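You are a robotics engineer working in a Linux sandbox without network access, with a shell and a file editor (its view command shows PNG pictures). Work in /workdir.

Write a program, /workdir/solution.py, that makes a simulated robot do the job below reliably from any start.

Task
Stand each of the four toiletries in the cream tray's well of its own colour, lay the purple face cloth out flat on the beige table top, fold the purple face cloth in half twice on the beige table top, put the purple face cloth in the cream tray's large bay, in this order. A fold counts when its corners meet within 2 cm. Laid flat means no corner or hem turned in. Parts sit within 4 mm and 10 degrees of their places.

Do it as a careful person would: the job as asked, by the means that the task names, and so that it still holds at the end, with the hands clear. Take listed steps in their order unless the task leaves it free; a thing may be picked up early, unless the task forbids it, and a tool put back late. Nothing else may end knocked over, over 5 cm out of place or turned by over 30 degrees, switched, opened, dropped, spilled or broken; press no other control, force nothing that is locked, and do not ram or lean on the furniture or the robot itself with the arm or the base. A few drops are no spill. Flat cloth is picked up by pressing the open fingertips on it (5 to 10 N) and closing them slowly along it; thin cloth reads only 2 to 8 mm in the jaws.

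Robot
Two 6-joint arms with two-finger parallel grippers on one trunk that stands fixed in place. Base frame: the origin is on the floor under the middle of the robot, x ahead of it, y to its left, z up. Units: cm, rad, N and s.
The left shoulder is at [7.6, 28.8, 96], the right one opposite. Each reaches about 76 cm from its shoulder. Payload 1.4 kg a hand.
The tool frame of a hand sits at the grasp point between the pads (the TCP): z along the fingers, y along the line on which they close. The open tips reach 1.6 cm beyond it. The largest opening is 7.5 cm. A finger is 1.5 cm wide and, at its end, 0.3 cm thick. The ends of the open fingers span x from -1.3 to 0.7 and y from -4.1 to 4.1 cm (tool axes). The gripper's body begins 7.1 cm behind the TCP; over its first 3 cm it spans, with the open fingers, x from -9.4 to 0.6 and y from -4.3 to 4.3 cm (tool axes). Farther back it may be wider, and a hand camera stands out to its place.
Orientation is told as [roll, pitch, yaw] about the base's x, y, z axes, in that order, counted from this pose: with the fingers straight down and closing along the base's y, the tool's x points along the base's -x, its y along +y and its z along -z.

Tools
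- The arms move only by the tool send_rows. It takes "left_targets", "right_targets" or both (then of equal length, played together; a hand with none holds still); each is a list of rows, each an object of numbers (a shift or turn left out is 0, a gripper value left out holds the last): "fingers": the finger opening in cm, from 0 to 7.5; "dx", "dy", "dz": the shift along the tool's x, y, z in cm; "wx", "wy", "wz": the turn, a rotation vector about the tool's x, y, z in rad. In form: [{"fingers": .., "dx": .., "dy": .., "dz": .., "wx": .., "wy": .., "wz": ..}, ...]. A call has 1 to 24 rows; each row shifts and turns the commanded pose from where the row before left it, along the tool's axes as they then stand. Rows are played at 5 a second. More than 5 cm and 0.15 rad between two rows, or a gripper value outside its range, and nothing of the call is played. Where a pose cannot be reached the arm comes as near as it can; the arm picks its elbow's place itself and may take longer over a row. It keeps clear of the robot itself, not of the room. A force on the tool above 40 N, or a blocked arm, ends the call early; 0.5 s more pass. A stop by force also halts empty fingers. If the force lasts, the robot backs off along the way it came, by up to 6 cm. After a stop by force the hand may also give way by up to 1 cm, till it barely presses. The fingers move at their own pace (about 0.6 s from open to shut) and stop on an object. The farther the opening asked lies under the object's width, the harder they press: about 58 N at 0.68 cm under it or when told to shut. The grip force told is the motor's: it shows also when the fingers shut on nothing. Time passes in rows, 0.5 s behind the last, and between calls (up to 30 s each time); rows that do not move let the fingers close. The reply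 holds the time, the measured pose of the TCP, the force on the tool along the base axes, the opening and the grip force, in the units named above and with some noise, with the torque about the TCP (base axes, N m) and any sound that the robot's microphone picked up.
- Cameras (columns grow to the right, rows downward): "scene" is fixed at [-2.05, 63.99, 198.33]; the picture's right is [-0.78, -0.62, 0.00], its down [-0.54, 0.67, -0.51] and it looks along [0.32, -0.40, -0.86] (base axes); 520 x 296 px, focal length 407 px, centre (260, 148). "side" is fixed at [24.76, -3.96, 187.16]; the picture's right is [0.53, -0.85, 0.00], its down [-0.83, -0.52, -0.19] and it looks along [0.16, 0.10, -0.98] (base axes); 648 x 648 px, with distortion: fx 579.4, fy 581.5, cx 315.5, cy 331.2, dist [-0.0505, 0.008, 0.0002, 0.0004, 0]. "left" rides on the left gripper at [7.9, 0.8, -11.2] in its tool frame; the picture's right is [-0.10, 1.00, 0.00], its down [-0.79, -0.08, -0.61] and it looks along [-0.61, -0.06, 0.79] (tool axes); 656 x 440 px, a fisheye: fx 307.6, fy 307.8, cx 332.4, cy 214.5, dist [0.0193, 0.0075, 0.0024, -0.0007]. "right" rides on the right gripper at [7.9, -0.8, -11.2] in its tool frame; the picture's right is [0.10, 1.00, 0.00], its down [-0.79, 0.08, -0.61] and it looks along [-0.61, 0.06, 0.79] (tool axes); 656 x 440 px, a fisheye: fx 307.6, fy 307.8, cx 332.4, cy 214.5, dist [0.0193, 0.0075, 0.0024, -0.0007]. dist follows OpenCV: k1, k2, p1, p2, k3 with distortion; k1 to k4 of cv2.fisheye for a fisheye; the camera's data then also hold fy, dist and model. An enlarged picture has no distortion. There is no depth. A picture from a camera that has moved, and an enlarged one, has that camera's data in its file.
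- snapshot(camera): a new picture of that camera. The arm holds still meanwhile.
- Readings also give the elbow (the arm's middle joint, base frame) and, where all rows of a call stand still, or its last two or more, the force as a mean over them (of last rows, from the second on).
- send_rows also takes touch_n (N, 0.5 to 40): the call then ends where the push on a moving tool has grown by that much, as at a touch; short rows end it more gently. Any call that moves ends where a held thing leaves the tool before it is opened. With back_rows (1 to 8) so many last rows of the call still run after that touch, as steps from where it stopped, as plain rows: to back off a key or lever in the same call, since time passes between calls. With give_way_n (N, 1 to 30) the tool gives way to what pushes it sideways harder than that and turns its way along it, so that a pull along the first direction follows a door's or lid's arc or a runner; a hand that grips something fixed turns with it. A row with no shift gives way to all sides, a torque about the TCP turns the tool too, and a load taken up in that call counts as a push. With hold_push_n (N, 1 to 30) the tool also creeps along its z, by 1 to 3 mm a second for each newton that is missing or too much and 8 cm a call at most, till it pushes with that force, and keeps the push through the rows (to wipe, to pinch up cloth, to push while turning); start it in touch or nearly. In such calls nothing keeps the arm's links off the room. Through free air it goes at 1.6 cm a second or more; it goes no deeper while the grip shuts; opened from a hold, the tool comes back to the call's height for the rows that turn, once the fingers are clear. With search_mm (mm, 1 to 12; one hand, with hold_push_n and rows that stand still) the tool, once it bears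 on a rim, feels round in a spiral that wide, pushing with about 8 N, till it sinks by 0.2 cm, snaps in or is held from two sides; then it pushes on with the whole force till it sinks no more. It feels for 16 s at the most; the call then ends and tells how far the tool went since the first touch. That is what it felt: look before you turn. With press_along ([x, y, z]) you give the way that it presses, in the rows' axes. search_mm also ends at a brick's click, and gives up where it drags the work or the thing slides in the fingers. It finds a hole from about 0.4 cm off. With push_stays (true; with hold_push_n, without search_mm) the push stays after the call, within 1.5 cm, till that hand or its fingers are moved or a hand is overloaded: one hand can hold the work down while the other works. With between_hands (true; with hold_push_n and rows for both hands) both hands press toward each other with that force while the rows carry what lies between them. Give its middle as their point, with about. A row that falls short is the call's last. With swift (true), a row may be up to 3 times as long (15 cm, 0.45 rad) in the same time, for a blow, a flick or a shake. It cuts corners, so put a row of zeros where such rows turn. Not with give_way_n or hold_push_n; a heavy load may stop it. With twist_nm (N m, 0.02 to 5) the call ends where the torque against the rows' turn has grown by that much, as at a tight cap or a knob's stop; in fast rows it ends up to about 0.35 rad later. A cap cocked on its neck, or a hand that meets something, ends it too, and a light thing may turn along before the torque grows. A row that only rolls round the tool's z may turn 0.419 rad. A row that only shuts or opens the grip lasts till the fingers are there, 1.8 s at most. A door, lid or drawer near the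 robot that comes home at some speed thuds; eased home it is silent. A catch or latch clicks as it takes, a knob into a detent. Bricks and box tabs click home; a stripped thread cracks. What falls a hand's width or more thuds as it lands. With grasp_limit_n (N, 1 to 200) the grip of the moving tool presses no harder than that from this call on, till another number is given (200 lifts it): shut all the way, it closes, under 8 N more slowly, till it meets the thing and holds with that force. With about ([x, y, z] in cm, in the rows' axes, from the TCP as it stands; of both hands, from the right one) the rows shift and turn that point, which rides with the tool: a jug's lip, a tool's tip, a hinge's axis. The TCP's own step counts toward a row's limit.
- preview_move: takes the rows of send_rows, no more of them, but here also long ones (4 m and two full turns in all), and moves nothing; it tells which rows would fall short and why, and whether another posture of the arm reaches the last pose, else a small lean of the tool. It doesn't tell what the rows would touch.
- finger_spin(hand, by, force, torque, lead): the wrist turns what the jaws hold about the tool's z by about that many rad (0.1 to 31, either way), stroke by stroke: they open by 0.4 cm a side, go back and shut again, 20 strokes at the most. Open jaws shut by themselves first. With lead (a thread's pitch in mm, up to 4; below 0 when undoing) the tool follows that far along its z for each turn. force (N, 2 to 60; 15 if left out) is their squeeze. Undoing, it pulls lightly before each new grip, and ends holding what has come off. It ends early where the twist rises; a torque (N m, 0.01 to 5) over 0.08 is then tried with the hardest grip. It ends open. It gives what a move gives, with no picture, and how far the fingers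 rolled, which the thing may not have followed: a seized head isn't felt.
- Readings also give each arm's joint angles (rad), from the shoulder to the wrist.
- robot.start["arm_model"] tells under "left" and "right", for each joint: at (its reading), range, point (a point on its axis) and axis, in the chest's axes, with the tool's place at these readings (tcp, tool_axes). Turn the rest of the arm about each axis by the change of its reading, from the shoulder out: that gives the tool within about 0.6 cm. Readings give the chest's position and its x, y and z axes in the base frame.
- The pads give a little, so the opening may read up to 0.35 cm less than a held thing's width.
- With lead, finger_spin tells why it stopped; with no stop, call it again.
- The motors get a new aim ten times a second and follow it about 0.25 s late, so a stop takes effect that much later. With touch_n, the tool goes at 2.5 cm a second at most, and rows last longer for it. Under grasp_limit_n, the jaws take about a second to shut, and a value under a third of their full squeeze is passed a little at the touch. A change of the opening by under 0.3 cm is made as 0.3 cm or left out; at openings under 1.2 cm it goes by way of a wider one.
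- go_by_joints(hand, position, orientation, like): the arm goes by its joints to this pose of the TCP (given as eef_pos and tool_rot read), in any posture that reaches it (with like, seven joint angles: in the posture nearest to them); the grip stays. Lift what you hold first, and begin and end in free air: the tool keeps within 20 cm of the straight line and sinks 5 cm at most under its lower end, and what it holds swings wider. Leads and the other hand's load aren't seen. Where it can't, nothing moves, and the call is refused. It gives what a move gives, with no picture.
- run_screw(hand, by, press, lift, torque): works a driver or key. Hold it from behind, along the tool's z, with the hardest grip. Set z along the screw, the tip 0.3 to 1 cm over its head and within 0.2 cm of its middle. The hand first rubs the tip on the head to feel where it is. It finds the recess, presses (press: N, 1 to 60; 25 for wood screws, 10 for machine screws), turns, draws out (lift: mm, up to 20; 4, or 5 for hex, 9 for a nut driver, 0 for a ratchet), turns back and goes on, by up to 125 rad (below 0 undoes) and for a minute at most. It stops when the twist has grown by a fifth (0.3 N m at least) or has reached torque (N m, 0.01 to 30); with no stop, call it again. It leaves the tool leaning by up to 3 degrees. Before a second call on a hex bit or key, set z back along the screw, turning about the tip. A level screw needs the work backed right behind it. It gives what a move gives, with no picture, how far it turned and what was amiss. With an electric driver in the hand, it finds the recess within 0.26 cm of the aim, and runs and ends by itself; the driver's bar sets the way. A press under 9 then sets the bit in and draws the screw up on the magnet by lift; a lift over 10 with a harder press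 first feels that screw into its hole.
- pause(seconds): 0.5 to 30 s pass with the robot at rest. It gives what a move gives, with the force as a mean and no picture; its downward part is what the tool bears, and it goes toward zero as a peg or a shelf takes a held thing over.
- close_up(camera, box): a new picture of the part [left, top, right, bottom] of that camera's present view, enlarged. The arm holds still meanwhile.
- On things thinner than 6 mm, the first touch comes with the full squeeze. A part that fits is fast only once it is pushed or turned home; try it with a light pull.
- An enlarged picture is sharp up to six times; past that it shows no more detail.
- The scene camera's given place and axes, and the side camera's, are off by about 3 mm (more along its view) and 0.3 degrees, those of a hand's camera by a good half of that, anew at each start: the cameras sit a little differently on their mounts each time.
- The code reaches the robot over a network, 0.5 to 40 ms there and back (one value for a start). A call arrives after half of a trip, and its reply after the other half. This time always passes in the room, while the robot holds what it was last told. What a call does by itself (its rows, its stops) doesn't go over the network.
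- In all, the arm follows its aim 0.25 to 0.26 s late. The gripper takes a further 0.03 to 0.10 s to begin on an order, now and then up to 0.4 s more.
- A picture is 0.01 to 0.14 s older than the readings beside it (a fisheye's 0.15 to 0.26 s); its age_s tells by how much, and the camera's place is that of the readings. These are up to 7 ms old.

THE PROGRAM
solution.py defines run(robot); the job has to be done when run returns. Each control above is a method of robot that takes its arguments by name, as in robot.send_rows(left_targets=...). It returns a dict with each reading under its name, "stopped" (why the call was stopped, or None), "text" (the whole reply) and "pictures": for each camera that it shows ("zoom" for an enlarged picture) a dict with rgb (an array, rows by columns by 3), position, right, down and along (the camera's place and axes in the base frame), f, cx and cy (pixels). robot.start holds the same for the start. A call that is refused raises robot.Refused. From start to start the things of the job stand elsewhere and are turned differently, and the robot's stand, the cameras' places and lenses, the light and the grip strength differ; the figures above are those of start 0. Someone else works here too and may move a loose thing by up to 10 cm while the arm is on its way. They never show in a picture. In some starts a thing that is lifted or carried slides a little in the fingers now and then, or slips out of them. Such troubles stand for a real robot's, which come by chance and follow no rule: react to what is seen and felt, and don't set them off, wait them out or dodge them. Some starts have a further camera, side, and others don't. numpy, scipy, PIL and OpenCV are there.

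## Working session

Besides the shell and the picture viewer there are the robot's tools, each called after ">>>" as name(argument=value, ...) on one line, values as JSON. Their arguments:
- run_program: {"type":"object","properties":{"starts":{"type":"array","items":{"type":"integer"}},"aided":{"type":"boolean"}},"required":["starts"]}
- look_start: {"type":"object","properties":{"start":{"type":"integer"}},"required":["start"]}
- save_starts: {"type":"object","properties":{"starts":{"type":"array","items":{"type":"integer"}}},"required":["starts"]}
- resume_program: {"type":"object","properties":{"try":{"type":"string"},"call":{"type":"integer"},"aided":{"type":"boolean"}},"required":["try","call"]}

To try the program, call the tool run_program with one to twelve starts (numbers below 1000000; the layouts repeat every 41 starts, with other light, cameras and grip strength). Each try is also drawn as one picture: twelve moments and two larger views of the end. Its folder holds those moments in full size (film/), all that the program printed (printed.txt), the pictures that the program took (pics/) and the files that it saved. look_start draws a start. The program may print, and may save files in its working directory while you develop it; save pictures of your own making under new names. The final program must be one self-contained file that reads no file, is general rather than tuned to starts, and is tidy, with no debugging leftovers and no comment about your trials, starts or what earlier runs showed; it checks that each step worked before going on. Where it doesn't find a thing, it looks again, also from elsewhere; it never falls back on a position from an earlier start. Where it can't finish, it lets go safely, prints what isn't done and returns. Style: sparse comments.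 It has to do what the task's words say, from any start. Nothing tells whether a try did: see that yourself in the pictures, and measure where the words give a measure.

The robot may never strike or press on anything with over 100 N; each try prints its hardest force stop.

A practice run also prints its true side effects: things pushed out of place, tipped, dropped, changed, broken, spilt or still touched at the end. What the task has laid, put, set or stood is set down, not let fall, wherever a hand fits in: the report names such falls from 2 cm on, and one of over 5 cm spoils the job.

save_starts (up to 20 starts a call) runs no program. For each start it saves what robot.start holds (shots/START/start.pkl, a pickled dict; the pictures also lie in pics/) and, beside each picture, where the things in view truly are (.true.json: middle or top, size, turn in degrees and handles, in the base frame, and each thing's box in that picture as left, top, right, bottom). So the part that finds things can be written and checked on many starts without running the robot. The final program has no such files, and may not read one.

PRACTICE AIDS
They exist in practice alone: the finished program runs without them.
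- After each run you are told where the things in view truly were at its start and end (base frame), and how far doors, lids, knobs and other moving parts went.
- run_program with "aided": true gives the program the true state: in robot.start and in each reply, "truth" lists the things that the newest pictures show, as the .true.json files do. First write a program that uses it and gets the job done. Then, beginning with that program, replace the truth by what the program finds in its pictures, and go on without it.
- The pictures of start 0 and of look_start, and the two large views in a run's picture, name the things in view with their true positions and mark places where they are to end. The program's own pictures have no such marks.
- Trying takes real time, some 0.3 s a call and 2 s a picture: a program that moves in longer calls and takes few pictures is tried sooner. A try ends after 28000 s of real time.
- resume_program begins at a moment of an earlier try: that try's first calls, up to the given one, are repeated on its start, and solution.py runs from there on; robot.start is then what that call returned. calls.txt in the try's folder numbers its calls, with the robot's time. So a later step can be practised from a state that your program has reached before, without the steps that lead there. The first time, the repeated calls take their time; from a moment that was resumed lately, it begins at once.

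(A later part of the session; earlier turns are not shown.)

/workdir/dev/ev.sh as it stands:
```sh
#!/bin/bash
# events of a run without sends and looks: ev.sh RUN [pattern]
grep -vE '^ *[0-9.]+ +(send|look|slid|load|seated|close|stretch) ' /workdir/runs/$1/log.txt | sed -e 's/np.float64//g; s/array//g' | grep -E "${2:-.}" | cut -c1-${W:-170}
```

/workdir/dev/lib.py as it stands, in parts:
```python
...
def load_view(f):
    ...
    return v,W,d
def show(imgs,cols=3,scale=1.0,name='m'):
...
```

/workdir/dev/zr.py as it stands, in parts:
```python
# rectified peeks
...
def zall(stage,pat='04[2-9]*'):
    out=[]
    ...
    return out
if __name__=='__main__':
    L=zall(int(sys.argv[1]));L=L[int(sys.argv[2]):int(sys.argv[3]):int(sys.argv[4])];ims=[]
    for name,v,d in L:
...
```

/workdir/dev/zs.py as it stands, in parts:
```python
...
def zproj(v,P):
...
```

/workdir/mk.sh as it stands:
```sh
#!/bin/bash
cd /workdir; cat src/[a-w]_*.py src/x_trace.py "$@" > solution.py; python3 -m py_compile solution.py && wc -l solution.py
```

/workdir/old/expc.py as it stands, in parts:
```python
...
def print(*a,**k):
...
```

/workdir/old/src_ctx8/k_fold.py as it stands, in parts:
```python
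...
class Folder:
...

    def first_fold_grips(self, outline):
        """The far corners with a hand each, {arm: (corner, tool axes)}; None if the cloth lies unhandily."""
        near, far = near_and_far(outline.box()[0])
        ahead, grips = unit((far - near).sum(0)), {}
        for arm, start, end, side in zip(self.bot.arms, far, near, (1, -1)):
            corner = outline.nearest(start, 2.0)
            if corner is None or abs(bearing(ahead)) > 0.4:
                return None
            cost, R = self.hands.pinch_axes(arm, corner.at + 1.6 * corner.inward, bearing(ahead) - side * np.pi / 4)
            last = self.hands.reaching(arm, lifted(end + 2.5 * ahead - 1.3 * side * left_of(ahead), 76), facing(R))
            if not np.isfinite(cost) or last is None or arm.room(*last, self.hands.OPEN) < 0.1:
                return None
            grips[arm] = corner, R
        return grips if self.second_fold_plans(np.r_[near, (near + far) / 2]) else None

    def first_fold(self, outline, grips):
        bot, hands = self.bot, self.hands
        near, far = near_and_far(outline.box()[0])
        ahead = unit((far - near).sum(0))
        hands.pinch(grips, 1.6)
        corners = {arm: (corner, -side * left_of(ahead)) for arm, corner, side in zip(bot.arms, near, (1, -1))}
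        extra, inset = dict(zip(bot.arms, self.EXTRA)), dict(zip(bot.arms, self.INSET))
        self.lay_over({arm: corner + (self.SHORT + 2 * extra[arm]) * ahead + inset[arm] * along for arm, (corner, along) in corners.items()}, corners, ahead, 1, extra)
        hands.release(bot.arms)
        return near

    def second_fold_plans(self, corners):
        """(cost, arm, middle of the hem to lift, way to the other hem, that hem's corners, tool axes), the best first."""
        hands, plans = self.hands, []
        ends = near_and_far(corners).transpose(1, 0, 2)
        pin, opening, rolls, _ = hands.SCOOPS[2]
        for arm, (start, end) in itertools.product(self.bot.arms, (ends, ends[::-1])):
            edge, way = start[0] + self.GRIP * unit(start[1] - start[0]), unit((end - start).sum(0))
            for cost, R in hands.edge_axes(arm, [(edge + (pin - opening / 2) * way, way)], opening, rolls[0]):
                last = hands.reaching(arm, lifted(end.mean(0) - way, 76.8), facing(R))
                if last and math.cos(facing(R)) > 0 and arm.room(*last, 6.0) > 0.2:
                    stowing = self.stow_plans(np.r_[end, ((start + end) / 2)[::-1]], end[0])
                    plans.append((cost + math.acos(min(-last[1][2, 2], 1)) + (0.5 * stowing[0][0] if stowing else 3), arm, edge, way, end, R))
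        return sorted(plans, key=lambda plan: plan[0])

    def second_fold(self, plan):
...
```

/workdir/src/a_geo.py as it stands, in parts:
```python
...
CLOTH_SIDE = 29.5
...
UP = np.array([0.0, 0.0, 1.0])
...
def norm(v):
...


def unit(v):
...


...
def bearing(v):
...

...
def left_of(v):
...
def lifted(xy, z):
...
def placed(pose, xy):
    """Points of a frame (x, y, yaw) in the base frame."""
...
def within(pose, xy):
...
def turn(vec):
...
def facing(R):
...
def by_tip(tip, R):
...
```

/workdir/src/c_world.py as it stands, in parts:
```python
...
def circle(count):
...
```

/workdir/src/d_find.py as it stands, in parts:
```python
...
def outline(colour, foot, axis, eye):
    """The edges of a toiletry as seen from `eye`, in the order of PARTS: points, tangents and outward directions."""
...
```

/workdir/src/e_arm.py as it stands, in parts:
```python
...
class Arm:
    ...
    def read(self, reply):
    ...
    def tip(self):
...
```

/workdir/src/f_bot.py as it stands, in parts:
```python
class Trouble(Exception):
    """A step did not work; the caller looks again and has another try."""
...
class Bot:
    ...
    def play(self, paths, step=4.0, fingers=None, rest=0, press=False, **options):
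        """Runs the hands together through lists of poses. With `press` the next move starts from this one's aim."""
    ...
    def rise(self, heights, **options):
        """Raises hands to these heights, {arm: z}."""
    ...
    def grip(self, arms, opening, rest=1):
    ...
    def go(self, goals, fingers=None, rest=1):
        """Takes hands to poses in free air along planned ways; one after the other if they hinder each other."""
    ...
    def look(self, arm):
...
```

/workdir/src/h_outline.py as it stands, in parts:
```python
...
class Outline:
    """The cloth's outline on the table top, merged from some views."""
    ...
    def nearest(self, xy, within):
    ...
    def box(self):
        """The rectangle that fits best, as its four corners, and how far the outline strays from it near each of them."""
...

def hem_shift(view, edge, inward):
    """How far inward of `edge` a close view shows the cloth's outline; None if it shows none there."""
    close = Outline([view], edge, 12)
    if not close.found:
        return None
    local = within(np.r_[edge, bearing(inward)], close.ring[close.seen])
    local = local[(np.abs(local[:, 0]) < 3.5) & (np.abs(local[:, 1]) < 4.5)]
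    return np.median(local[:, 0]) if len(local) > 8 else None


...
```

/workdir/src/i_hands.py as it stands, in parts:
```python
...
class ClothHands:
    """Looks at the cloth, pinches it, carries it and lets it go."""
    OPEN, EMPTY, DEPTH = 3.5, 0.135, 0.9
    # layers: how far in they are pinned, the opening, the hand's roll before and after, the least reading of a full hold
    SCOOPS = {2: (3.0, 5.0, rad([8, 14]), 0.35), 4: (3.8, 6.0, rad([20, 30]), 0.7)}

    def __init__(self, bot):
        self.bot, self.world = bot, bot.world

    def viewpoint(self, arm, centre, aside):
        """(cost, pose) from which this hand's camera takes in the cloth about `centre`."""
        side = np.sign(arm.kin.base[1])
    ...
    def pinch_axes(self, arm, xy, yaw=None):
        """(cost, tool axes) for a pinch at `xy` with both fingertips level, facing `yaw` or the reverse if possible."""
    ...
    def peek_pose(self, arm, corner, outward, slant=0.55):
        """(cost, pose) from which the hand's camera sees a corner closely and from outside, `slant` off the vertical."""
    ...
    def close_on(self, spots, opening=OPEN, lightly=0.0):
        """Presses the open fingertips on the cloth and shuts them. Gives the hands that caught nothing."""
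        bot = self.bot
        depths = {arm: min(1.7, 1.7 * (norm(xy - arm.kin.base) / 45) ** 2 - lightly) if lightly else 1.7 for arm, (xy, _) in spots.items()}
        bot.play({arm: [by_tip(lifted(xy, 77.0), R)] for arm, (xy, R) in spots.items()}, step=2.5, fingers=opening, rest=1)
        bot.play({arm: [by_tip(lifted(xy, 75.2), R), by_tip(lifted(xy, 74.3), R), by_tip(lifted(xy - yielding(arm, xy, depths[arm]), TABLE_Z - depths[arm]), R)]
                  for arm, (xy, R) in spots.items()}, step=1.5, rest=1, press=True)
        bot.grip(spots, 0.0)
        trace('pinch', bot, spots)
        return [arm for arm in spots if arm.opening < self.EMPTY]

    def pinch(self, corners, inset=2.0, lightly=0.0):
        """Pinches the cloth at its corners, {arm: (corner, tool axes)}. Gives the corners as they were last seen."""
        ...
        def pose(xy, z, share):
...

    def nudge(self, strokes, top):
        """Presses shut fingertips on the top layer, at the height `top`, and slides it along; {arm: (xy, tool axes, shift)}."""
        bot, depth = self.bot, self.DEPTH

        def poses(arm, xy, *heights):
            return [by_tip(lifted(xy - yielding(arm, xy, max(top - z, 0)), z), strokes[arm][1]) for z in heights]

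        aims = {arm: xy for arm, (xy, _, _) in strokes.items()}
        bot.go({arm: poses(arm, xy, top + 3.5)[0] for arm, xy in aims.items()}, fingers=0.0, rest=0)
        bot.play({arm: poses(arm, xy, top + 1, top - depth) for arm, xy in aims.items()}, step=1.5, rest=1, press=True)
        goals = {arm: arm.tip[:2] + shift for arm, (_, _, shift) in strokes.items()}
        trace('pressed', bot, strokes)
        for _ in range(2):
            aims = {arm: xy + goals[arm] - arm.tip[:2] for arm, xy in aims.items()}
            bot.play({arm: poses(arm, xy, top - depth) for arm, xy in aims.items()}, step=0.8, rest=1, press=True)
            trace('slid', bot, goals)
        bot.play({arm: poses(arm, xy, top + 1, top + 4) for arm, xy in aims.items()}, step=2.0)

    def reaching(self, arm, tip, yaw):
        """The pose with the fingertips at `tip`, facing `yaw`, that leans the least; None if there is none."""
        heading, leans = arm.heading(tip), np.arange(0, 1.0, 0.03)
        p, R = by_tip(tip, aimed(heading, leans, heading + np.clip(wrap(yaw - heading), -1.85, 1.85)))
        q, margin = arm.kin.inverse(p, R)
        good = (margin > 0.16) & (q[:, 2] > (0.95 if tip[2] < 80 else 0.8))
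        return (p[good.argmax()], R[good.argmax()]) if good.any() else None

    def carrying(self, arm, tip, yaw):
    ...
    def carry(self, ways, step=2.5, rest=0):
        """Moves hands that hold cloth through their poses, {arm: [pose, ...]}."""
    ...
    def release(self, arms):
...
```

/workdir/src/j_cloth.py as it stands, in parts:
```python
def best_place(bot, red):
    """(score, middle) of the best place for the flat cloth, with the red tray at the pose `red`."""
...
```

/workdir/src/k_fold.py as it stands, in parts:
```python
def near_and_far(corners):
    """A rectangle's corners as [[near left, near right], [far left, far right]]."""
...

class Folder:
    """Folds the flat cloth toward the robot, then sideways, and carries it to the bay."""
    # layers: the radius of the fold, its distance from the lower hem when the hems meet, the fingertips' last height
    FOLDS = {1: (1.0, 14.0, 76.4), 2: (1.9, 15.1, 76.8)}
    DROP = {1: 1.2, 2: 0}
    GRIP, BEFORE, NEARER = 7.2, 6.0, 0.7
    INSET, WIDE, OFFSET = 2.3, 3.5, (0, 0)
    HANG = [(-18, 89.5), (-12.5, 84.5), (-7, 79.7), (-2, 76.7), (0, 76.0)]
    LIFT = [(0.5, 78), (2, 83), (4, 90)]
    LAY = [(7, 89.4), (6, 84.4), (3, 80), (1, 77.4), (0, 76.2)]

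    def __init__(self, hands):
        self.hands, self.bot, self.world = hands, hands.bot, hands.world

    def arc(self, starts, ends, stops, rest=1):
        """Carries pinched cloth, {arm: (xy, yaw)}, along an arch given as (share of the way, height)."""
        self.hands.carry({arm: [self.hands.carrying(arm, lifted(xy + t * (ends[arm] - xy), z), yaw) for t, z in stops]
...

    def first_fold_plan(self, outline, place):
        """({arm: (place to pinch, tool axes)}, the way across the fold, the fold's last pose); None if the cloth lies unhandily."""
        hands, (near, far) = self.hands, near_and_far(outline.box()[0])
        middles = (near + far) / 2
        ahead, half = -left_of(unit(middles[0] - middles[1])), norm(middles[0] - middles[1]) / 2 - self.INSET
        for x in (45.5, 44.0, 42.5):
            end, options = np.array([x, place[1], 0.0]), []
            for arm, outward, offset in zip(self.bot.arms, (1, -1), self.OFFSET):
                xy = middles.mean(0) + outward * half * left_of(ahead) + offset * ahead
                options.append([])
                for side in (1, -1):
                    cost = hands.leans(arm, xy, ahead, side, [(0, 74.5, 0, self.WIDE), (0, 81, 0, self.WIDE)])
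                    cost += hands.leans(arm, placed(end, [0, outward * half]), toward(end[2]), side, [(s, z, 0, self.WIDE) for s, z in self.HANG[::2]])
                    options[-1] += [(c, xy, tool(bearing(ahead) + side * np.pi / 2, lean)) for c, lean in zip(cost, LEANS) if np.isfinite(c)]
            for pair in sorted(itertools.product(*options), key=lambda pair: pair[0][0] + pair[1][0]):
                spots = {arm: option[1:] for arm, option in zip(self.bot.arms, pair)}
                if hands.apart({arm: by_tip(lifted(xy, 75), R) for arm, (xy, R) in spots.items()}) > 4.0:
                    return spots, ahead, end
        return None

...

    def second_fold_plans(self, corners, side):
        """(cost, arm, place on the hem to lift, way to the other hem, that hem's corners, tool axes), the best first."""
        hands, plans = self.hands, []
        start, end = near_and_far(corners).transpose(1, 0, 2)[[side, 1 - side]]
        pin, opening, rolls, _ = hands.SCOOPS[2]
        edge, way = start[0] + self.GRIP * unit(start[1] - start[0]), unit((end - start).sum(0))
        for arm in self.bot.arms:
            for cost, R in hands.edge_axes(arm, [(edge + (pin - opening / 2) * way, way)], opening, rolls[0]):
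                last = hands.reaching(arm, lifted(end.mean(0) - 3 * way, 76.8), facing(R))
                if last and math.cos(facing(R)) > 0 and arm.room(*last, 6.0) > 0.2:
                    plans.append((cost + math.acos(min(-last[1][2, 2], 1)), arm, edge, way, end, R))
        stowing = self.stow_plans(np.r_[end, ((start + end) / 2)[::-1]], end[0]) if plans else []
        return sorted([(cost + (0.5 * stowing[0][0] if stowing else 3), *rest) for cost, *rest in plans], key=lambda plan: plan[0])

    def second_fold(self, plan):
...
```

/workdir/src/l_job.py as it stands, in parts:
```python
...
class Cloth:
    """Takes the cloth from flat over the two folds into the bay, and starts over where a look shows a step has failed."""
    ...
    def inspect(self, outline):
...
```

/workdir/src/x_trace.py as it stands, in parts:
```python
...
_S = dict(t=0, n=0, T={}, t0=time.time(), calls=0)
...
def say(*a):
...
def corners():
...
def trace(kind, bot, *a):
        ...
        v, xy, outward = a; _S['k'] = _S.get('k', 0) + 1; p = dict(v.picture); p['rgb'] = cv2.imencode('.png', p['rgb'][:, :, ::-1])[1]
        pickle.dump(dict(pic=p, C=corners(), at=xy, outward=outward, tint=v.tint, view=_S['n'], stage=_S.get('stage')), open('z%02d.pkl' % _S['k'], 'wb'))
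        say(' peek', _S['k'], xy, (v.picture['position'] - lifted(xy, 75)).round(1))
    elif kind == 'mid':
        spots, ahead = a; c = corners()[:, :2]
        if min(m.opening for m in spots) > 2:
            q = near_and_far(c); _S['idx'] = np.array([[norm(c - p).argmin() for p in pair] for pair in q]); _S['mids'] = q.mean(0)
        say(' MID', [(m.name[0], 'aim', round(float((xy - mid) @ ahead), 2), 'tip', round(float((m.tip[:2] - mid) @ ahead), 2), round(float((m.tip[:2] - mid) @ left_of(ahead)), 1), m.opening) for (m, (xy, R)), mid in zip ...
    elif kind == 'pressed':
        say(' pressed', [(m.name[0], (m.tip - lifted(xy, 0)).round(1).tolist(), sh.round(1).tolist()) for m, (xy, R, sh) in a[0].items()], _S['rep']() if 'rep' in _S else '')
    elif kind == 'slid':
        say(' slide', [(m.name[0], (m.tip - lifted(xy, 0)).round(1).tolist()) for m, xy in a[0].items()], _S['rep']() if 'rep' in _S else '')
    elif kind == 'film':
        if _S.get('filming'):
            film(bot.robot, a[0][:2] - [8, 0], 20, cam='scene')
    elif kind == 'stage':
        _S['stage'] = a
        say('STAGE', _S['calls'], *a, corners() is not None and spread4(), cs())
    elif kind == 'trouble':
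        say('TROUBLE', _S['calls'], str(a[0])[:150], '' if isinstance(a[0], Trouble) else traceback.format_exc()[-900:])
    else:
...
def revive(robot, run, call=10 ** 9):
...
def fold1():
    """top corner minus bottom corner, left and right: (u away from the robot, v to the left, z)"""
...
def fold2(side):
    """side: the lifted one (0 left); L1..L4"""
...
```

```bash
cd /workdir; W=260 dev/ev.sh 045_start76
```

```text
122.0 OUTLINE 1 seen 1.0 area 0.55 open 0.5 [[33.0, 19.6, 74.3], [33.9, -10.1, 74.3], [32.5, -9.9, 74.5], [32.1, 19.8, 75.4]] call 3
125.2 F1 6 4 [[-0.9, 0.2, 75.4, 74.3], [-1.4, 0.2, 74.5, 74.3]] hems 29.7 29.7 idx [3 2 0 1]
128.5  pressed [('l', [-0.0, 0.1, 74.6], [-0.7, -0.5]), ('r', [-0.2, -0.2, 74.7], [1.6, -0.4])] [[-0.9, 0.2, 75.4], [-1.4, 0.2, 74.5]]
129.9  slide [('l', [0.3, 0.1, 74.6]), ('r', [-0.5, 0.1, 74.7])] [[-0.9, 0.2, 75.4], [-1.3, 0.3, 74.4]]
130.8  slide [('l', [0.1, -0.0, 74.6]), ('r', [-0.0, -0.1, 74.7])] [[-0.9, 0.2, 75.4], [-1.4, 0.3, 74.4]]
134.0 F1 14 6 [[-1.0, 0.2, 75.4, 74.3], [-1.4, 0.3, 74.4, 74.3]] hems 29.6 29.6 idx [3 2 0 1]
137.6  pressed [('l', [-0.2, 0.1, 74.6], [-0.6, -0.5]), ('r', [-0.1, -0.1, 74.7], [1.6, -0.4])] [[-1.0, 0.2, 75.4], [-1.4, 0.3, 74.4]]
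138.9  slide [('l', [0.3, 0.1, 74.7]), ('r', [-0.6, 0.1, 74.8])] [[-0.9, 0.2, 75.4], [-1.4, 0.3, 74.4]]
139.8  slide [('l', [0.1, -0.0, 74.7]), ('r', [0.0, 0.0, 74.7])] [[-0.9, 0.2, 75.4], [-1.4, 0.3, 74.5]]
142.8 F1 22 8 [[-0.9, 0.2, 75.4, 74.3], [-1.4, 0.3, 74.4, 74.3]] hems 29.5 29.6 idx [3 2 0 1]
146.2  pressed [('l', [-0.2, -0.0, 74.7], [-0.7, -0.5]), ('r', [-0.1, -0.1, 74.6], [1.6, -0.4])] [[-0.9, 0.2, 75.4], [-1.4, 0.3, 74.5]]
147.6  slide [('l', [0.3, 0.1, 74.6]), ('r', [-0.6, 0.1, 74.7])] [[-0.9, 0.2, 75.4], [-1.4, 0.3, 74.5]]
148.5  slide [('l', [0.1, -0.0, 74.7]), ('r', [-0.0, -0.0, 74.7])] [[-1.0, 0.2, 75.4], [-1.4, 0.3, 74.5]]
151.5 F1 30 10 [[-1.0, 0.2, 75.4, 74.3], [-1.3, 0.3, 74.5, 74.3]] hems 29.4 29.5 idx [3 2 0 1]
155.4  pressed [('l', [-0.2, 0.0, 74.7], [-0.6, -0.5]), ('r', [-0.2, -0.1, 74.6], [1.5, -0.4])] [[-0.9, 0.2, 75.4], [-1.4, 0.3, 74.6]]
156.5  slide [('l', [0.3, 0.1, 74.7]), ('r', [-0.7, 0.1, 74.7])] [[-0.9, 0.1, 75.4], [-1.3, 0.3, 74.5]]
157.4  slide [('l', [0.1, -0.1, 74.7]), ('r', [-0.0, -0.1, 74.7])] [[-0.9, 0.1, 75.4], [-1.3, 0.3, 74.5]]
160.4 F1 38 12 [[-0.9, 0.2, 75.4, 74.3], [-1.3, 0.3, 74.4, 74.3]] hems 29.5 29.6 idx [3 2 0 1]
163.2 OUTLINE 2 seen 1.0 area 0.55 open 0.52 [[30.6, 14.2, 74.3], [41.8, -13.2, 74.3], [40.5, -13.4, 74.4], [29.7, 14.0, 75.4]] call 41
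174.7  SCOOP left 0.67 shift -0.01 facing 22 lean 0 [-2.  3. 11.] [[32.8, 14.3, 75.6], [41.3, -12.2, 74.3], [39.9, -12.4, 74.4], [32.1, 14.6, 77.0]]
179.1  LOWER 50 [('l', 15.51, 6.3, 0.59)] view 16 [[38.8, -6.4, 80.0], [41.3, -12.3, 74.3], [39.9, -12.5, 74.4], [38.8, -7.7, 82.0]]
181.1  LOWER 52 [('l', 14.45, 5.3, 0.59)] view 17 [[38.9, -7.5, 80.4], [41.3, -12.3, 74.3], [40.0, -12.5, 74.4], [38.9, -8.4, 82.6]]
185.4  LOWER 54 [('l', 15.22, 6.5, 0.59)] view 18 [[38.6, -6.7, 80.0], [41.3, -12.3, 74.3], [40.0, -12.5, 74.4], [38.8, -8.2, 82.1]]
192.7 OUTLINE 3 seen 1.0 area 0.28 open 0.28 [[39.8, -10.4, 76.9], [41.3, -12.3, 74.3], [39.9, -12.5, 74.4], [39.9, -13.5, 74.9]] call 60
192.7 F2 60 L1 [41.3, -12.3, 74.3] L2..4 [[-1.4, 0.2, 74.4], [-1.4, 1.2, 74.9], [-1.5, -1.9, 76.9]] spread 3.1
199.6  peek 4 [ 40.14 -13.71] [ -3.2 -11.1  19.1]
203.6  pressed [('r', [-0.3, -0.1, 75.7], [-0.9, -0.4])] ([[-1.4, 0.3, 74.6], [-1.4, 1.3, 75.0], [-1.2, -2.0, 76.8]], 'spread', 3.3)
204.7  slide [('r', [0.4, 0.2, 75.5])] ([[-1.5, 0.3, 74.7], [-1.5, 1.2, 75.0], [-1.2, -2.0, 76.7]], 'spread', 3.2)
205.7  slide [('r', [-0.0, -0.0, 75.5])] ([[-1.5, 0.3, 74.7], [-1.5, 1.2, 75.0], [-1.2, -2.0, 76.7]], 'spread', 3.2)
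209.3  peek 5 [ 40.14 -13.71] [ -3.5 -10.7  19.1]
209.3 N2 72 (5, 5) (-1, 0) L1 [40.2, -12.7, 74.3] L2..4 [[-1.4, 0.2, 74.5], [-1.5, 1.2, 74.8], [-1.5, -1.8, 76.7]] spread 3.0
213.4  pressed [('r', [-0.3, -0.1, 75.6], [-0.4, 0.9])] ([[-1.4, 0.2, 74.5], [-1.5, 1.2, 74.9], [-1.4, -1.9, 76.8]], 'spread', 3.1)
214.5  slide [('r', [-0.1, -0.2, 75.6])] ([[-1.5, 0.2, 74.5], [-1.5, 1.1, 74.9], [-1.3, -1.9, 76.8]], 'spread', 3.0)
215.5  slide [('r', [-0.1, -0.1, 75.5])] ([[-1.5, 0.2, 74.6], [-1.5, 1.1, 75.0], [-1.3, -1.9, 76.8]], 'spread', 3.0)
219.3  peek 6 [ 40.14 -13.71] [ -3.5 -10.6  18.9]
219.3 N2 80 (5, 5) (0, -1) L1 [39.6, -11.9, 74.3] L2..4 [[-1.5, 0.2, 74.4], [-1.6, 1.1, 74.9], [-1.4, -1.9, 76.7]] spread 3.0
223.3  pressed [('r', [-0.2, -0.1, 75.7], [0.4, -0.9])] ([[-1.5, 0.2, 74.4], [-1.6, 1.1, 74.9], [-1.4, -1.9, 76.7]], 'spread', 3.0)
224.4  slide [('r', [-0.1, 0.4, 75.5])] ([[-1.4, 0.2, 74.4], [-1.5, 1.1, 74.9], [-1.4, -1.9, 76.8]], 'spread', 3.0)
225.3  slide [('r', [-0.0, 0.1, 75.6])] ([[-1.5, 0.1, 74.4], [-1.6, 1.1, 74.9], [-1.4, -1.9, 76.7]], 'spread', 3.0)
229.0  peek 7 [ 40.14 -13.71] [ -3.2 -10.9  19.2]
229.0 N2 88 (11, 7) (0, 1) L1 [39.5, -12.2, 74.3] L2..4 [[-1.5, 0.1, 74.4], [-1.6, 1.1, 74.9], [-1.4, -1.9, 76.7]] spread 3.0
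232.9  pressed [('r', [-0.2, -0.0, 75.7], [-0.9, -0.4])] ([[-1.5, 0.1, 74.4], [-1.6, 1.1, 74.9], [-1.4, -1.9, 76.7]], 'spread', 3.0)
234.1  slide [('r', [0.4, 0.2, 75.6])] ([[-1.4, 0.1, 74.4], [-1.6, 1.1, 74.8], [-1.3, -1.9, 76.7]], 'spread', 3.0)
235.0  slide [('r', [0.0, 0.0, 75.6])] ([[-1.5, 0.1, 74.4], [-1.7, 1.0, 74.8], [-1.4, -2.0, 76.7]], 'spread', 3.0)
238.7  peek 8 [ 40.14 -13.71] [ -3.6 -10.6  19.1]
238.7 N2 96 (11, 7) (-1, 0) L1 [38.5, -12.5, 74.3] L2..4 [[-1.5, 0.0, 74.4], [-1.7, 0.9, 74.8], [-1.4, -2.1, 76.7]] spread 3.0
```

```bash
cd /workdir
cat > src/y_lab.py <<'E'


def run(robot):
    bot = revive(robot, '044_start76', 69); _S['idx'] = np.array([[3, 2], [0, 1]])
    cloth = Cloth(bot, np.array([38.0, 5])); hands, folder = cloth.hands, cloth.folder
    cloth.centre = corners()[:, :2].mean(0) + [7, 0]
    rep = lambda: [r[:3] for r in fold1()[0]]
    try:
        for it, (want, inset, lift, width) in enumerate([((-2.0, 0.6), 4.5, 2.0, 3.5), ((-2.0, 0.6), 4.5, 2.0, 3.5), ((0.6, -2.0), 4.5, 3.5, 3.5), ((0.6, -2.0), 4.5, 3.5, 3.5), ((-2.0, 0.6), 8, 2, 3.5)]):
            c = corners()[:, :2]; near = c[_S['idx'][0]]; left = unit(near[0] - near[1]); ahead = -left_of(left)
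            bot.go({arm: hands.peek_pose(arm, xy, -ahead, 0.25)[1] for arm, xy in zip(bot.arms, near)}, fingers=7.5, rest=2)
            for arm in bot.arms: bot.look(arm)
            f = np.array(fold1()[0]); say('F1', _S['calls'], _S['n'], *fold1(), near.round(1).tolist())
            d = np.array(want) - f[:, 0]
            psi = (d[1] - d[0]) / 29.5; mid = near.mean(0) + 14 * ahead
            spots = {}
            for arm, s, xy in zip(bot.arms, (1, -1), near):
                xy = xy + inset * ahead - s * 4.5 * left
                spots[arm] = xy, hands.pinch_axes(arm, xy, bearing(ahead))[1]
            bot.play({arm: [by_tip(lifted(xy, 80), R)] for arm, (xy, R) in spots.items()})
            hands.close_on(spots, width, 0.5); say(' pinched', rep())
            tips = {arm: arm.tip[:2] for arm in spots}
            sh = {arm: d.mean() * ahead + psi * left_of(xy - mid) for arm, xy in tips.items()}
            def at(t, z): return {arm: [by_tip(lifted(tips[arm] + t * sh[arm], z), turn(t * psi * UP) @ spots[arm][1])] for arm in spots}
            for t, z in ((0, 75.3 + lift), (1, 75.3 + lift), (1, 75.6)):
                bot.play(at(t, z), step=1.5, rest=1); say(' moved', t, z, [(arm.tip[:2] - tips[arm] - t * sh[arm]).round(1).tolist() for arm in spots], rep(), corners()[_S['idx'][1], :2].round(1).tolist())
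            bot.grip(spots, 4.5); say(' open', rep())
            bot.rise({arm: arm.pose[0][2] + 5 for arm in spots}, step=2.5)
        say('F1', _S['calls'], _S['n'], *fold1())
    except Exception as e:
        trace('trouble', None, e)
    print(_S['t'], _S['calls'], round(time.time() - _S['t0']))
E
./mk.sh src/y_lab.py
```

```text
2579 solution.py
```

>>> resume_program(try="044_start76", call=69, aided=true)

```text
start 76: the program ran to its end; ended at 206 s after 60 calls; force stops 0; side effects: none; picture: runs/046_start76/film.png
truly, at the start (base frame, cm): cream shower kit tray middle [39.2, 40.5, 75.7], turned -92.0 degrees; shower gel bottle middle [36.5, -30.9, 79.8], turned -109.0 degrees; shampoo bottle middle [39.0, -23.3, 79.3], turned -109.0 degrees; hand cream jar middle [31.4, -20.8, 76.9], turned -109.0 degrees; deodorant stick middle [28.9, -28.3, 78.1], turned -109.0 degrees; purple face cloth middle [58.8, -30.9, 75.8], its own corners [[58.9, -29.1, 74.3], [70.1, -24.6, 74.3], [53.0, -39.1, 74.3], [43.4, -26.6, 74.4]], 40% lying open; beige table top top [59.5, 18.0, 74.0], turned -90.0 degrees; cream tray's large bay top [39.4, 44.8, 74.4], turned -92.0 degrees; red toiletry tray middle [34.0, -25.8, 74.6], turned -109.0 degrees; glass cleaner spray middle [42.8, -59.0, 99.0], turned -6.0 degrees; glass cleaner trigger middle [39.4, -58.6, 108.2], turned to -0.0 degrees (shut 0.0, open 20.0); sanitiser trigger middle [52.4, -57.8, 108.2], turned to -0.0 degrees (shut 0.0, open 20.0); sanitiser spray middle [55.8, -58.1, 99.0], turned -5.0 degrees
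truly, at the end (base frame, cm): cream shower kit tray middle [39.2, 40.5, 75.7], turned -92.0 degrees; shower gel bottle middle [36.5, -30.9, 79.8], turned -109.0 degrees; shampoo bottle middle [39.0, -23.3, 79.3], turned -109.0 degrees; hand cream jar middle [31.4, -20.8, 76.9], turned -109.0 degrees; deodorant stick middle [28.9, -28.3, 78.1], turned -109.0 degrees; purple face cloth middle [37.5, 3.8, 74.8], its own corners [[30.1, 17.9, 74.5], [33.5, -10.7, 74.3], [34.5, -11.8, 74.9], [28.6, 16.5, 74.7]], 50% lying open; beige table top top [59.5, 18.0, 74.0], turned -90.0 degrees; cream tray's large bay top [39.4, 44.8, 74.4], turned -92.0 degrees; red toiletry tray middle [34.0, -25.8, 74.6], turned -109.0 degrees; leaflet middle [76.5, 20.6, 87.3], turned -84.0 degrees
truly, parts that move: glass cleaner trigger turns from 0 (shut) to 20 (open) degrees: -0 at the start, -0 to -0 on the way, -0 at the end; sanitiser trigger turns from 0 (shut) to 20 (open) degrees: -0 at the start, -0 to -0 on the way, -0 at the end
206.5 60 313
```

```bash
cd /workdir; W=260 dev/ev.sh 046_start76
```

```text
123.0 F1 3 2 [[-0.9, 0.2, 75.4, 74.3], [-1.4, 0.2, 74.5, 74.3]] hems 29.7 29.7 idx [3 2 0 1] [[32.1, 19.8], [32.5, -9.9]]
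129.0  PINCH [('l', 0.59, [0.1, -1.0, 74.7], [-0.0, -0.0, 8.0], 1, 0), ('r', 0.34, [0.0, 1.1, 74.6], [1.0, 1.0, 7.0], 1, 0)]
129.0  pinched [[-0.3, 0.2, 75.6], [-0.7, 0.5, 75.9]]
130.3  moved 0 77.3 [[-0.2, -0.4], [-0.4, 0.2]] [[-0.8, 0.4, 74.7], [0.2, 0.7, 77.0]] [[33.0, 16.5], [33.5, -8.9]]
131.5  moved 1 77.3 [[0.2, 0.0], [0.3, 0.4]] [[-0.9, 0.4, 74.7], [3.4, -0.0, 76.8]] [[32.7, 15.1], [33.5, -9.3]]
132.6  moved 1 75.6 [[0.2, -0.2], [0.1, 0.0]] [[-0.7, 0.4, 74.8], [3.1, 0.1, 76.4]] [[32.3, 15.4], [33.5, -9.8]]
133.9  open [[-0.7, 0.8, 75.0], [2.7, -0.7, 74.9]]
136.7 F1 15 4 [[-0.7, 0.8, 75.0, 74.3], [2.7, -0.7, 75.0, 74.3]] hems 28.7 27.0 idx [3 2 0 1] [[31.0, 17.8], [36.2, -10.4]]
146.6  PINCH [('l', 0.77, [0.2, -0.8, 74.6], [-1.0, 0.0, 7.0], 10, 0), ('r', 0.67, [-0.1, 0.3, 74.5], [1.0, 1.0, 7.0], 10, 0)]
146.6  pinched [[-0.3, 0.9, 75.4], [3.5, 0.0, 74.9]]
147.9  moved 0 77.3 [[-0.2, -0.4], [-0.4, 0.0]] [[0.6, 1.8, 75.5], [3.7, 0.0, 75.9]] [[32.1, 14.9], [33.4, -9.9]]
149.1  moved 1 77.3 [[0.3, -0.1], [0.2, 0.1]] [[0.6, 2.2, 75.9], [2.3, 0.3, 76.8]] [[31.2, 14.8], [33.3, -10.1]]
150.2  moved 1 75.6 [[0.1, -0.1], [0.2, 0.2]] [[0.5, 1.3, 74.7], [2.4, 0.3, 75.5]] [[31.0, 15.8], [33.3, -10.1]]
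151.3  open [[0.1, 0.9, 75.4], [2.0, -0.0, 74.8]]
154.1 F1 27 6 [[0.1, 0.9, 75.4, 74.3], [2.0, -0.0, 74.8, 74.3]] hems 29.0 28.0 idx [3 2 0 1] [[30.1, 18.6], [35.3, -9.9]]
164.2  PINCH [('l', 0.65, [0.2, -0.6, 74.6], [0.0, -0.0, 7.0], 10, 0), ('r', 0.74, [-0.0, 0.7, 74.5], [1.0, 1.0, 7.0], 10, 0)]
164.2  pinched [[1.5, 0.7, 75.9], [2.2, 0.7, 74.9]]
165.7  moved 0 78.8 [[0.1, -0.3], [-0.3, 0.3]] [[1.5, -1.6, 75.4], [1.4, 1.8, 78.4]] [[30.3, 17.8], [33.2, -10.1]]
167.0  moved 1 78.8 [[0.2, -0.3], [0.2, 0.1]] [[1.6, 0.1, 75.9], [-2.0, 3.6, 78.6]] [[30.3, 17.8], [33.2, -10.1]]
168.4  moved 1 75.6 [[0.2, -0.1], [0.2, 0.3]] [[1.9, 0.8, 75.0], [-1.4, 3.3, 75.8]] [[30.3, 18.3], [33.2, -10.1]]
169.7  open [[1.9, 0.9, 75.2], [-1.8, 1.6, 74.3]]
172.6 F1 39 8 [[1.9, 0.9, 75.2, 74.3], [-1.8, 1.6, 74.3, 74.3]] hems 28.3 28.7 idx [3 2 0 1] [[32.1, 19.5], [31.2, -8.8]]
182.7  PINCH [('l', 0.59, [0.2, -0.2, 74.8], [-0.0, 0.0, 7.0], -2, 0), ('r', 0.76, [0.2, 0.8, 74.5], [1.0, 1.0, 7.0], -2, 0)]
182.7  pinched [[1.8, 0.3, 75.8], [-1.6, 2.0, 75.3]]
184.3  moved 0 78.8 [[-0.1, -0.1], [-0.3, 0.1]] [[1.3, -0.9, 75.4], [-2.9, 3.6, 78.9]] [[30.5, 18.6], [33.1, -10.4]]
185.2  moved 1 78.8 [[0.2, -0.0], [0.2, 0.1]] [[0.3, -1.1, 75.7], [-2.9, 3.2, 79.5]] [[30.5, 18.6], [33.1, -10.4]]
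186.6  moved 1 75.6 [[0.1, 0.0], [0.1, 0.0]] [[0.7, -0.6, 75.0], [-2.4, 2.3, 76.9]] [[30.8, 18.8], [33.1, -10.4]]
187.7  open [[0.9, -0.5, 75.1], [-2.4, 1.0, 74.3]]
190.4 F1 51 10 [[0.9, -0.5, 75.1, 74.5], [-2.4, 1.0, 74.3, 74.3]] hems 27.9 29.2 idx [3 2 0 1] [[31.6, 18.3], [30.6, -9.6]]
200.4  PINCH [('l', 0.61, [0.2, -0.7, 74.6], [-1.0, -0.0, 7.0], -2, 0), ('r', 0.65, [0.1, 1.0, 74.5], [-1.0, 0.0, 6.0], -2, 0)]
200.4  pinched [[0.7, -0.7, 75.0], [-3.6, 1.1, 74.8]]
201.7  moved 0 77.3 [[-0.1, -0.2], [-0.2, 0.2]] [[0.6, -0.6, 75.1], [-0.9, 1.0, 75.1]] [[31.8, 18.6], [33.5, -10.3]]
202.8  moved 1 77.3 [[0.3, -0.1], [0.1, 0.3]] [[-1.8, -1.2, 74.6], [1.1, -0.9, 76.6]] [[31.1, 17.9], [33.6, -10.6]]
204.0  moved 1 75.6 [[0.4, -0.3], [0.0, 0.1]] [[-2.0, -1.2, 74.6], [1.2, -1.1, 75.1]] [[31.1, 17.9], [33.5, -10.7]]
205.3  open [[-1.7, -1.2, 74.7], [0.9, -1.2, 74.9]]
206.5 F1 60 10 [[-1.7, -1.2, 74.7, 74.5], [0.9, -1.2, 74.9, 74.3]] hems 28.9 28.8 idx [3 2 0 1]
```

```bash
cd /workdir; export OMP_NUM_THREADS=1; python3 - <<'E'
exec(open('dev/zr.py').read().split("if __name__=='__main__':\n    L=")[0])
L=[x for x in zall(2) if x[0][:3]!='042']
ims=[]
for name,v,d in L[:5]:
    im=np.clip(v.raw*1.25,0,255).astype(np.uint8)
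    for q in zproj(v,d['C']):cv2.circle(im,tuple(np.clip(q,-99,999).astype(int).tolist()),4,(255,255,0),-1)
    im=cv2.resize(im[::-1,::-1],(440,440),interpolation=cv2.INTER_AREA);cv2.putText(im,name,(5,16),0,.5,(0,0,0),2);ims.append(im)
v,W,d=load_view('runs/045_start76/v021.pkl');ims.append(v.raw[:,100:540])
show(ims,3,1)
E
grep -E "look (19|20|21) " runs/045_start76/log.txt | cut -c1-40
```

```text
192.7  look 19 left [45, 38, 22] {'kit',
192.7  look 20 right [43, 31] set() kit 
199.6  look 21 right [47] set() kit [39.
```

View /workdir/view/m.png

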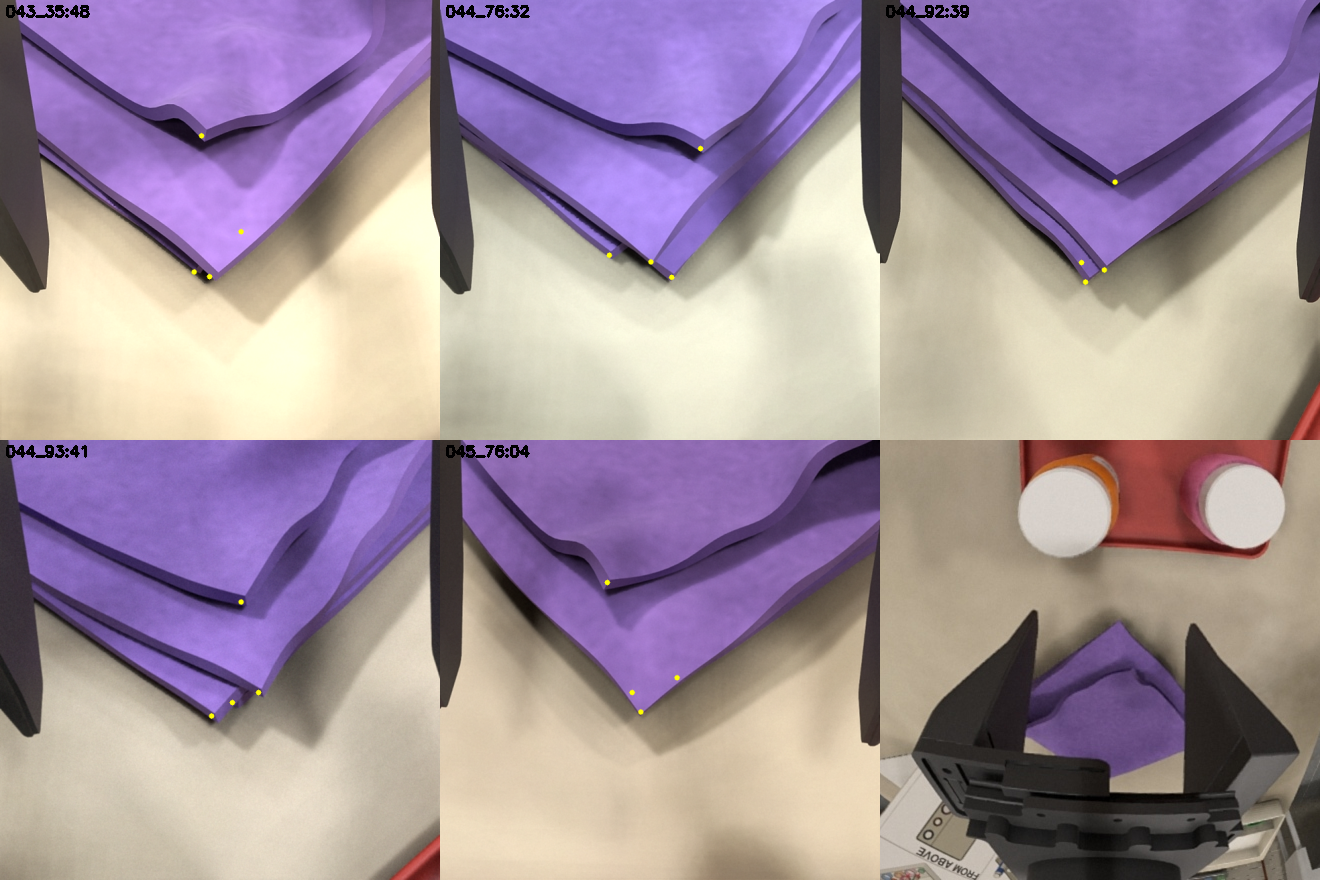

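```bash
cd /workdir; cp -r src old/src_ctx10
python3 - <<'E'
s=open('src/k_fold.py').read()
a=s.index("    def first_fold_plan("); b=s.index("    def second_fold_plans(")
new='''    def first_fold_grips(self, outline):
        """{arm: (near corner, tool axes that close along its hem)}; None if the cloth lies unhandily."""
        hands, near = self.hands, near_and_far(outline.box()[0])[0]
        corners, yaw = [outline.nearest(xy, 2.0) for xy in near], hem_frame(near)[2]
        if None in corners:
            return None
        axes = [hands.pinch_axes(arm, c.at + self.INSET * c.inward, yaw) for arm, c in zip(self.bot.arms, corners)]
        return {arm: (c, R) for arm, c, (_, R) in zip(self.bot.arms, corners, axes)} if max(cost for cost, _ in axes) < 1.3 else None

    def first_fold(self, grips, hem, side):
        """Lifts the cloth by its near corners, trails its far half onto the table with the hem at the pose `hem`,
        and lays the held half back over it."""
        bot, hands = self.bot, self.hands
        corners = hands.pinch(grips, self.INSET)
        start = hem_frame([corners[arm].at for arm in bot.arms])
        holds = {arm: within(start, hands.touched[arm]) - [0, self.GATHER * np.sign(arm.kin.base[1])] for arm in bot.arms}
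        trace('held', bot, corners, holds)

        def through(*stops):
            return {arm: [hands.carrying(arm, lifted(placed(pose, hold + [s, 0]), z), pose[2] + facing(grips[arm][1]) - start[2]) for pose, s, z in stops]
                    for arm, hold in holds.items()}

        hands.carry(through((start, 0, 78), (start, 2, 90), ((start + hem) / 2, 0, 99), (hem, *self.UNDER[0])), 3.0, 4)
        trace('film', bot, hem)
        hands.carry(through(*((hem, *stop) for stop in self.UNDER[1:])), rest=2)
        for _ in range(4):
            expected = placed(hem, [[0, CLOTH_SIDE / 2], [0, -CLOTH_SIDE / 2]])
            lower = [corner_near(bot.look(arm), xy, 5.0) for arm, xy in zip(bot.arms, expected)]
            trace('lower corners', bot, lower, expected)
            if None in lower:
                hem = hem + [2, 0, 0]
            else:
                hem = hem_frame([corner.at for corner in lower])
                if max(norm(corner.at - xy) for corner, xy in zip(lower, expected)) < 1.5:
                    break
            hands.carry(through((hem, 4, 83), (hem, *self.UNDER[-1])), rest=2)
        else:
            raise Trouble('the lower half did not come to lie straight')
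        lower = np.array([corner.at for corner in lower])
        top = hem_frame(lower + placed(hem, self.SKEW if side == 0 else self.SKEW[::-1] * [1, -1]) - hem[:2])
        hands.carry(through((top, 0, 79)), 1.5, 1)
        hands.carry(through((top, 0, 77), (top, 0, self.LOW)), 1.5, 1)
        trace('placed', bot, {arm: placed(top, hold) for arm, hold in holds.items()})
        hands.release(bot.arms)
        return lower

'''
s=s[:a]+new+s[b:]
s=s.replace('''    INSET, WIDE, OFFSET = 2.3, 3.5, (0, 0)
    HANG = [(-18, 89.5), (-12.5, 84.5), (-7, 79.7), (-2, 76.7), (0, 76.0)]
''','''    INSET, GATHER, LOW = 2.8, 1.2, 75.6
    UNDER = [(-5, 104.5), (-0.5, 100), (7, 93.5), (14, 88), (11, 86.5), (6, 84), (2.5, 80.5)]
    # The second fold shortens the outer layer, so the first lays the upper corners askew by half as much: (ahead, to the left).
    SKEW = np.array([[-1.4, -1.2], [1.0, -1.2]])
''')
s=s.replace('''class Folder:''','''def hem_frame(ends):
    """The pose at the middle of a hem that looks across it, given its left and its right end."""
    return np.r_[(ends[0] + ends[1]) / 2, bearing(ends[0] - ends[1]) - np.pi / 2]


class Folder:''')
open('src/k_fold.py','w').write(s)
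s=open('src/h_outline.py').read()
s=s.replace('''def hem_shift(''','''def corner_near(view, xy, within):
    """The squarest corner that a close view shows about `xy`, or None."""
    close = Outline([view], xy, 14)
    near = [c for c in close.corners if norm(c.at - xy) < within and abs(c.angle - np.pi / 2) < 0.45]
    return min(near, key=lambda c: c.at[0] + c.blunt, default=None)


def hem_shift(''')
open('src/h_outline.py','w').write(s)
s=open('src/i_hands.py').read()
a=s.index("    def nudge("); b=s.index("    def reaching(")
s=s[:a]+s[b:]
s=s.replace("    OPEN, EMPTY, DEPTH = 3.5, 0.135, 0.9\n","    OPEN, EMPTY = 3.5, 0.135\n")
s=s.replace('''        self.bot, self.world = bot, bot.world

    def viewpoint''','''        self.bot, self.world = bot, bot.world
        self.touched = {}

    def viewpoint''')
s=s.replace('''step=2.5, fingers=opening, rest=1)
        bot.play({arm: [by_tip(lifted(xy, 75.2), R)''','''step=2.5, fingers=opening, rest=1)
        self.touched.update({arm: (xy + arm.tip[:2]) / 2 for arm, (xy, _) in spots.items()})
        bot.play({arm: [by_tip(lifted(xy, 75.2), R)''')
open('src/i_hands.py','w').write(s)
s=open('src/x_trace.py').read()
a=s.index("    elif kind == 'pressed':"); b=s.index("    elif kind == 'film':")
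s=s[:a]+'''    elif kind == 'held':
        cc, holds = a; c = corners()
        if c is not None:
            top = [norm(c[:, :2] - cc[m].at).argmin() for m in bot.arms]
            _S['idx'] = np.array([top, [[j for j in ((t + 1) % 4, (t + 3) % 4) if j not in top][0] for t in top]])
        say(' HELD', [(m.name[0], h.round(2).tolist(), m.opening) for m, h in holds.items()])
    elif kind == 'lower corners':
        c = corners()
        say(' UNDER', _S['calls'], _S['n'], [k and ((k.at - xy).round(1).tolist(), round(k.squareness, 2)) for k, xy in zip(*a)], c is not None and ('err', [k and (k.at - t[:2]).round(1).tolist() for k, t in zip(a[0], c[_S['idx'][1]])], c[_S['idx'][1]].round(1).tolist()))
    elif kind == 'placed':
        say(' PLACED', [(m.name[0], (m.tip - lifted(xy, 0)).round(1).tolist(), m.opening) for m, xy in a[0].items()], corners() is not None and (fold1()[0], corners()[_S['idx'][1], :2].round(1).tolist()))
'''+s[b:]
open('src/x_trace.py','w').write(s)
E
grep -nE "STAGE|PLAN" runs/044_start76/log.txt | head -4 | cut -c1-200
cat > src/y_lab.py <<'E'


def run(robot):
    bot = revive(robot, '044_start76', 52)
    cloth = Cloth(bot, corners()[:, :2].mean(0)); hands, folder = cloth.hands, cloth.folder
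    try:
        o = cloth.look(); place = best_place(bot, bot.world.pose('red'))[1]; side = 0; _S['filming'] = True
        grips = folder.first_fold_grips(o)
        cloth.open_corners = folder.first_fold(grips, np.array([32.5, place[1], 0]), side); cloth.centre = cloth.open_corners.mean(0) + [7, 0]
        say('F1', _S['calls'], _S['n'], *fold1())
        bot.go({arm: hands.peek_pose(arm, xy, np.array([-1.0, 0]), 0.25)[1] for arm, xy in zip(bot.arms, cloth.open_corners)}, fingers=7.5, rest=2)
        for arm in bot.arms: bot.look(arm)
        o = cloth.look(); folder.NEARER = 1.6
        plan = folder.second_fold_plans(o.box()[0], side)[0]
        cloth.open_corners = folder.second_fold(plan); cloth.centre = (o.centre + plan[4].mean(0)) / 2
        o = cloth.look(); say('F2', _S['calls'], *fold2(side)); _S['stage'] = (2, 2); cloth.inspect(o)
    except Exception as e:
        trace('trouble', None, e)
    print(_S['t'], _S['calls'], round(time.time() - _S['t0']))
E
./mk.sh src/y_lab.py; sed -n 48,56p runs/044_start76/calls.txt | cut -c1-100
```

```text
19: 20.8 STAGE 16 0 None [11.6, 12.1, 15.7, 15.8, 22.4, 26.8] [[58.9, -29.1, 74.3], [70.1, -24.6, 74.3], [53.0, -39.1, 74.3], [43.4, -26.6, 74.4]]
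37: 46.3 STAGE 29 0 None [17.8, 20.2, 23.3, 29.1, 29.4, 37.9] [[50.0, 3.5, 74.3], [58.0, -12.4, 74.3], [29.1, -6.8, 75.1], [39.1, 20.5, 75.0]]
56: 67.2 STAGE 41 0 None [18.1, 20.2, 23.5, 29.0, 29.3, 38.2] [[50.0, 3.4, 74.3], [57.7, -13.0, 74.3], [29.0, -7.2, 74.6], [38.7, 20.1, 74.9]]
79: 96.6 STAGE 56 0 0 [29.2, 29.2, 29.4, 29.6, 41.4, 41.6] [[58.8, 19.5, 75.0], [58.2, -10.1, 74.3], [29.0, -9.5, 74.5], [29.4, 19.7, 75.2]]
2574 solution.py
48 80.4 s send_rows
49 81.4 s send_rows
50 82.4 s send_rows
51 87.3 s send_rows
52 93.1 s send_rows
53 94.3 s send_rows
54 96.6 s send_rows
55 96.6 s snapshot
56 97.0 s snapshot
```

```bash
cd /workdir; sed -i "s/'044_start76', 52/'044_start76', 56/" src/y_lab.py; ./mk.sh src/y_lab.py
```

```text
2574 solution.py
```

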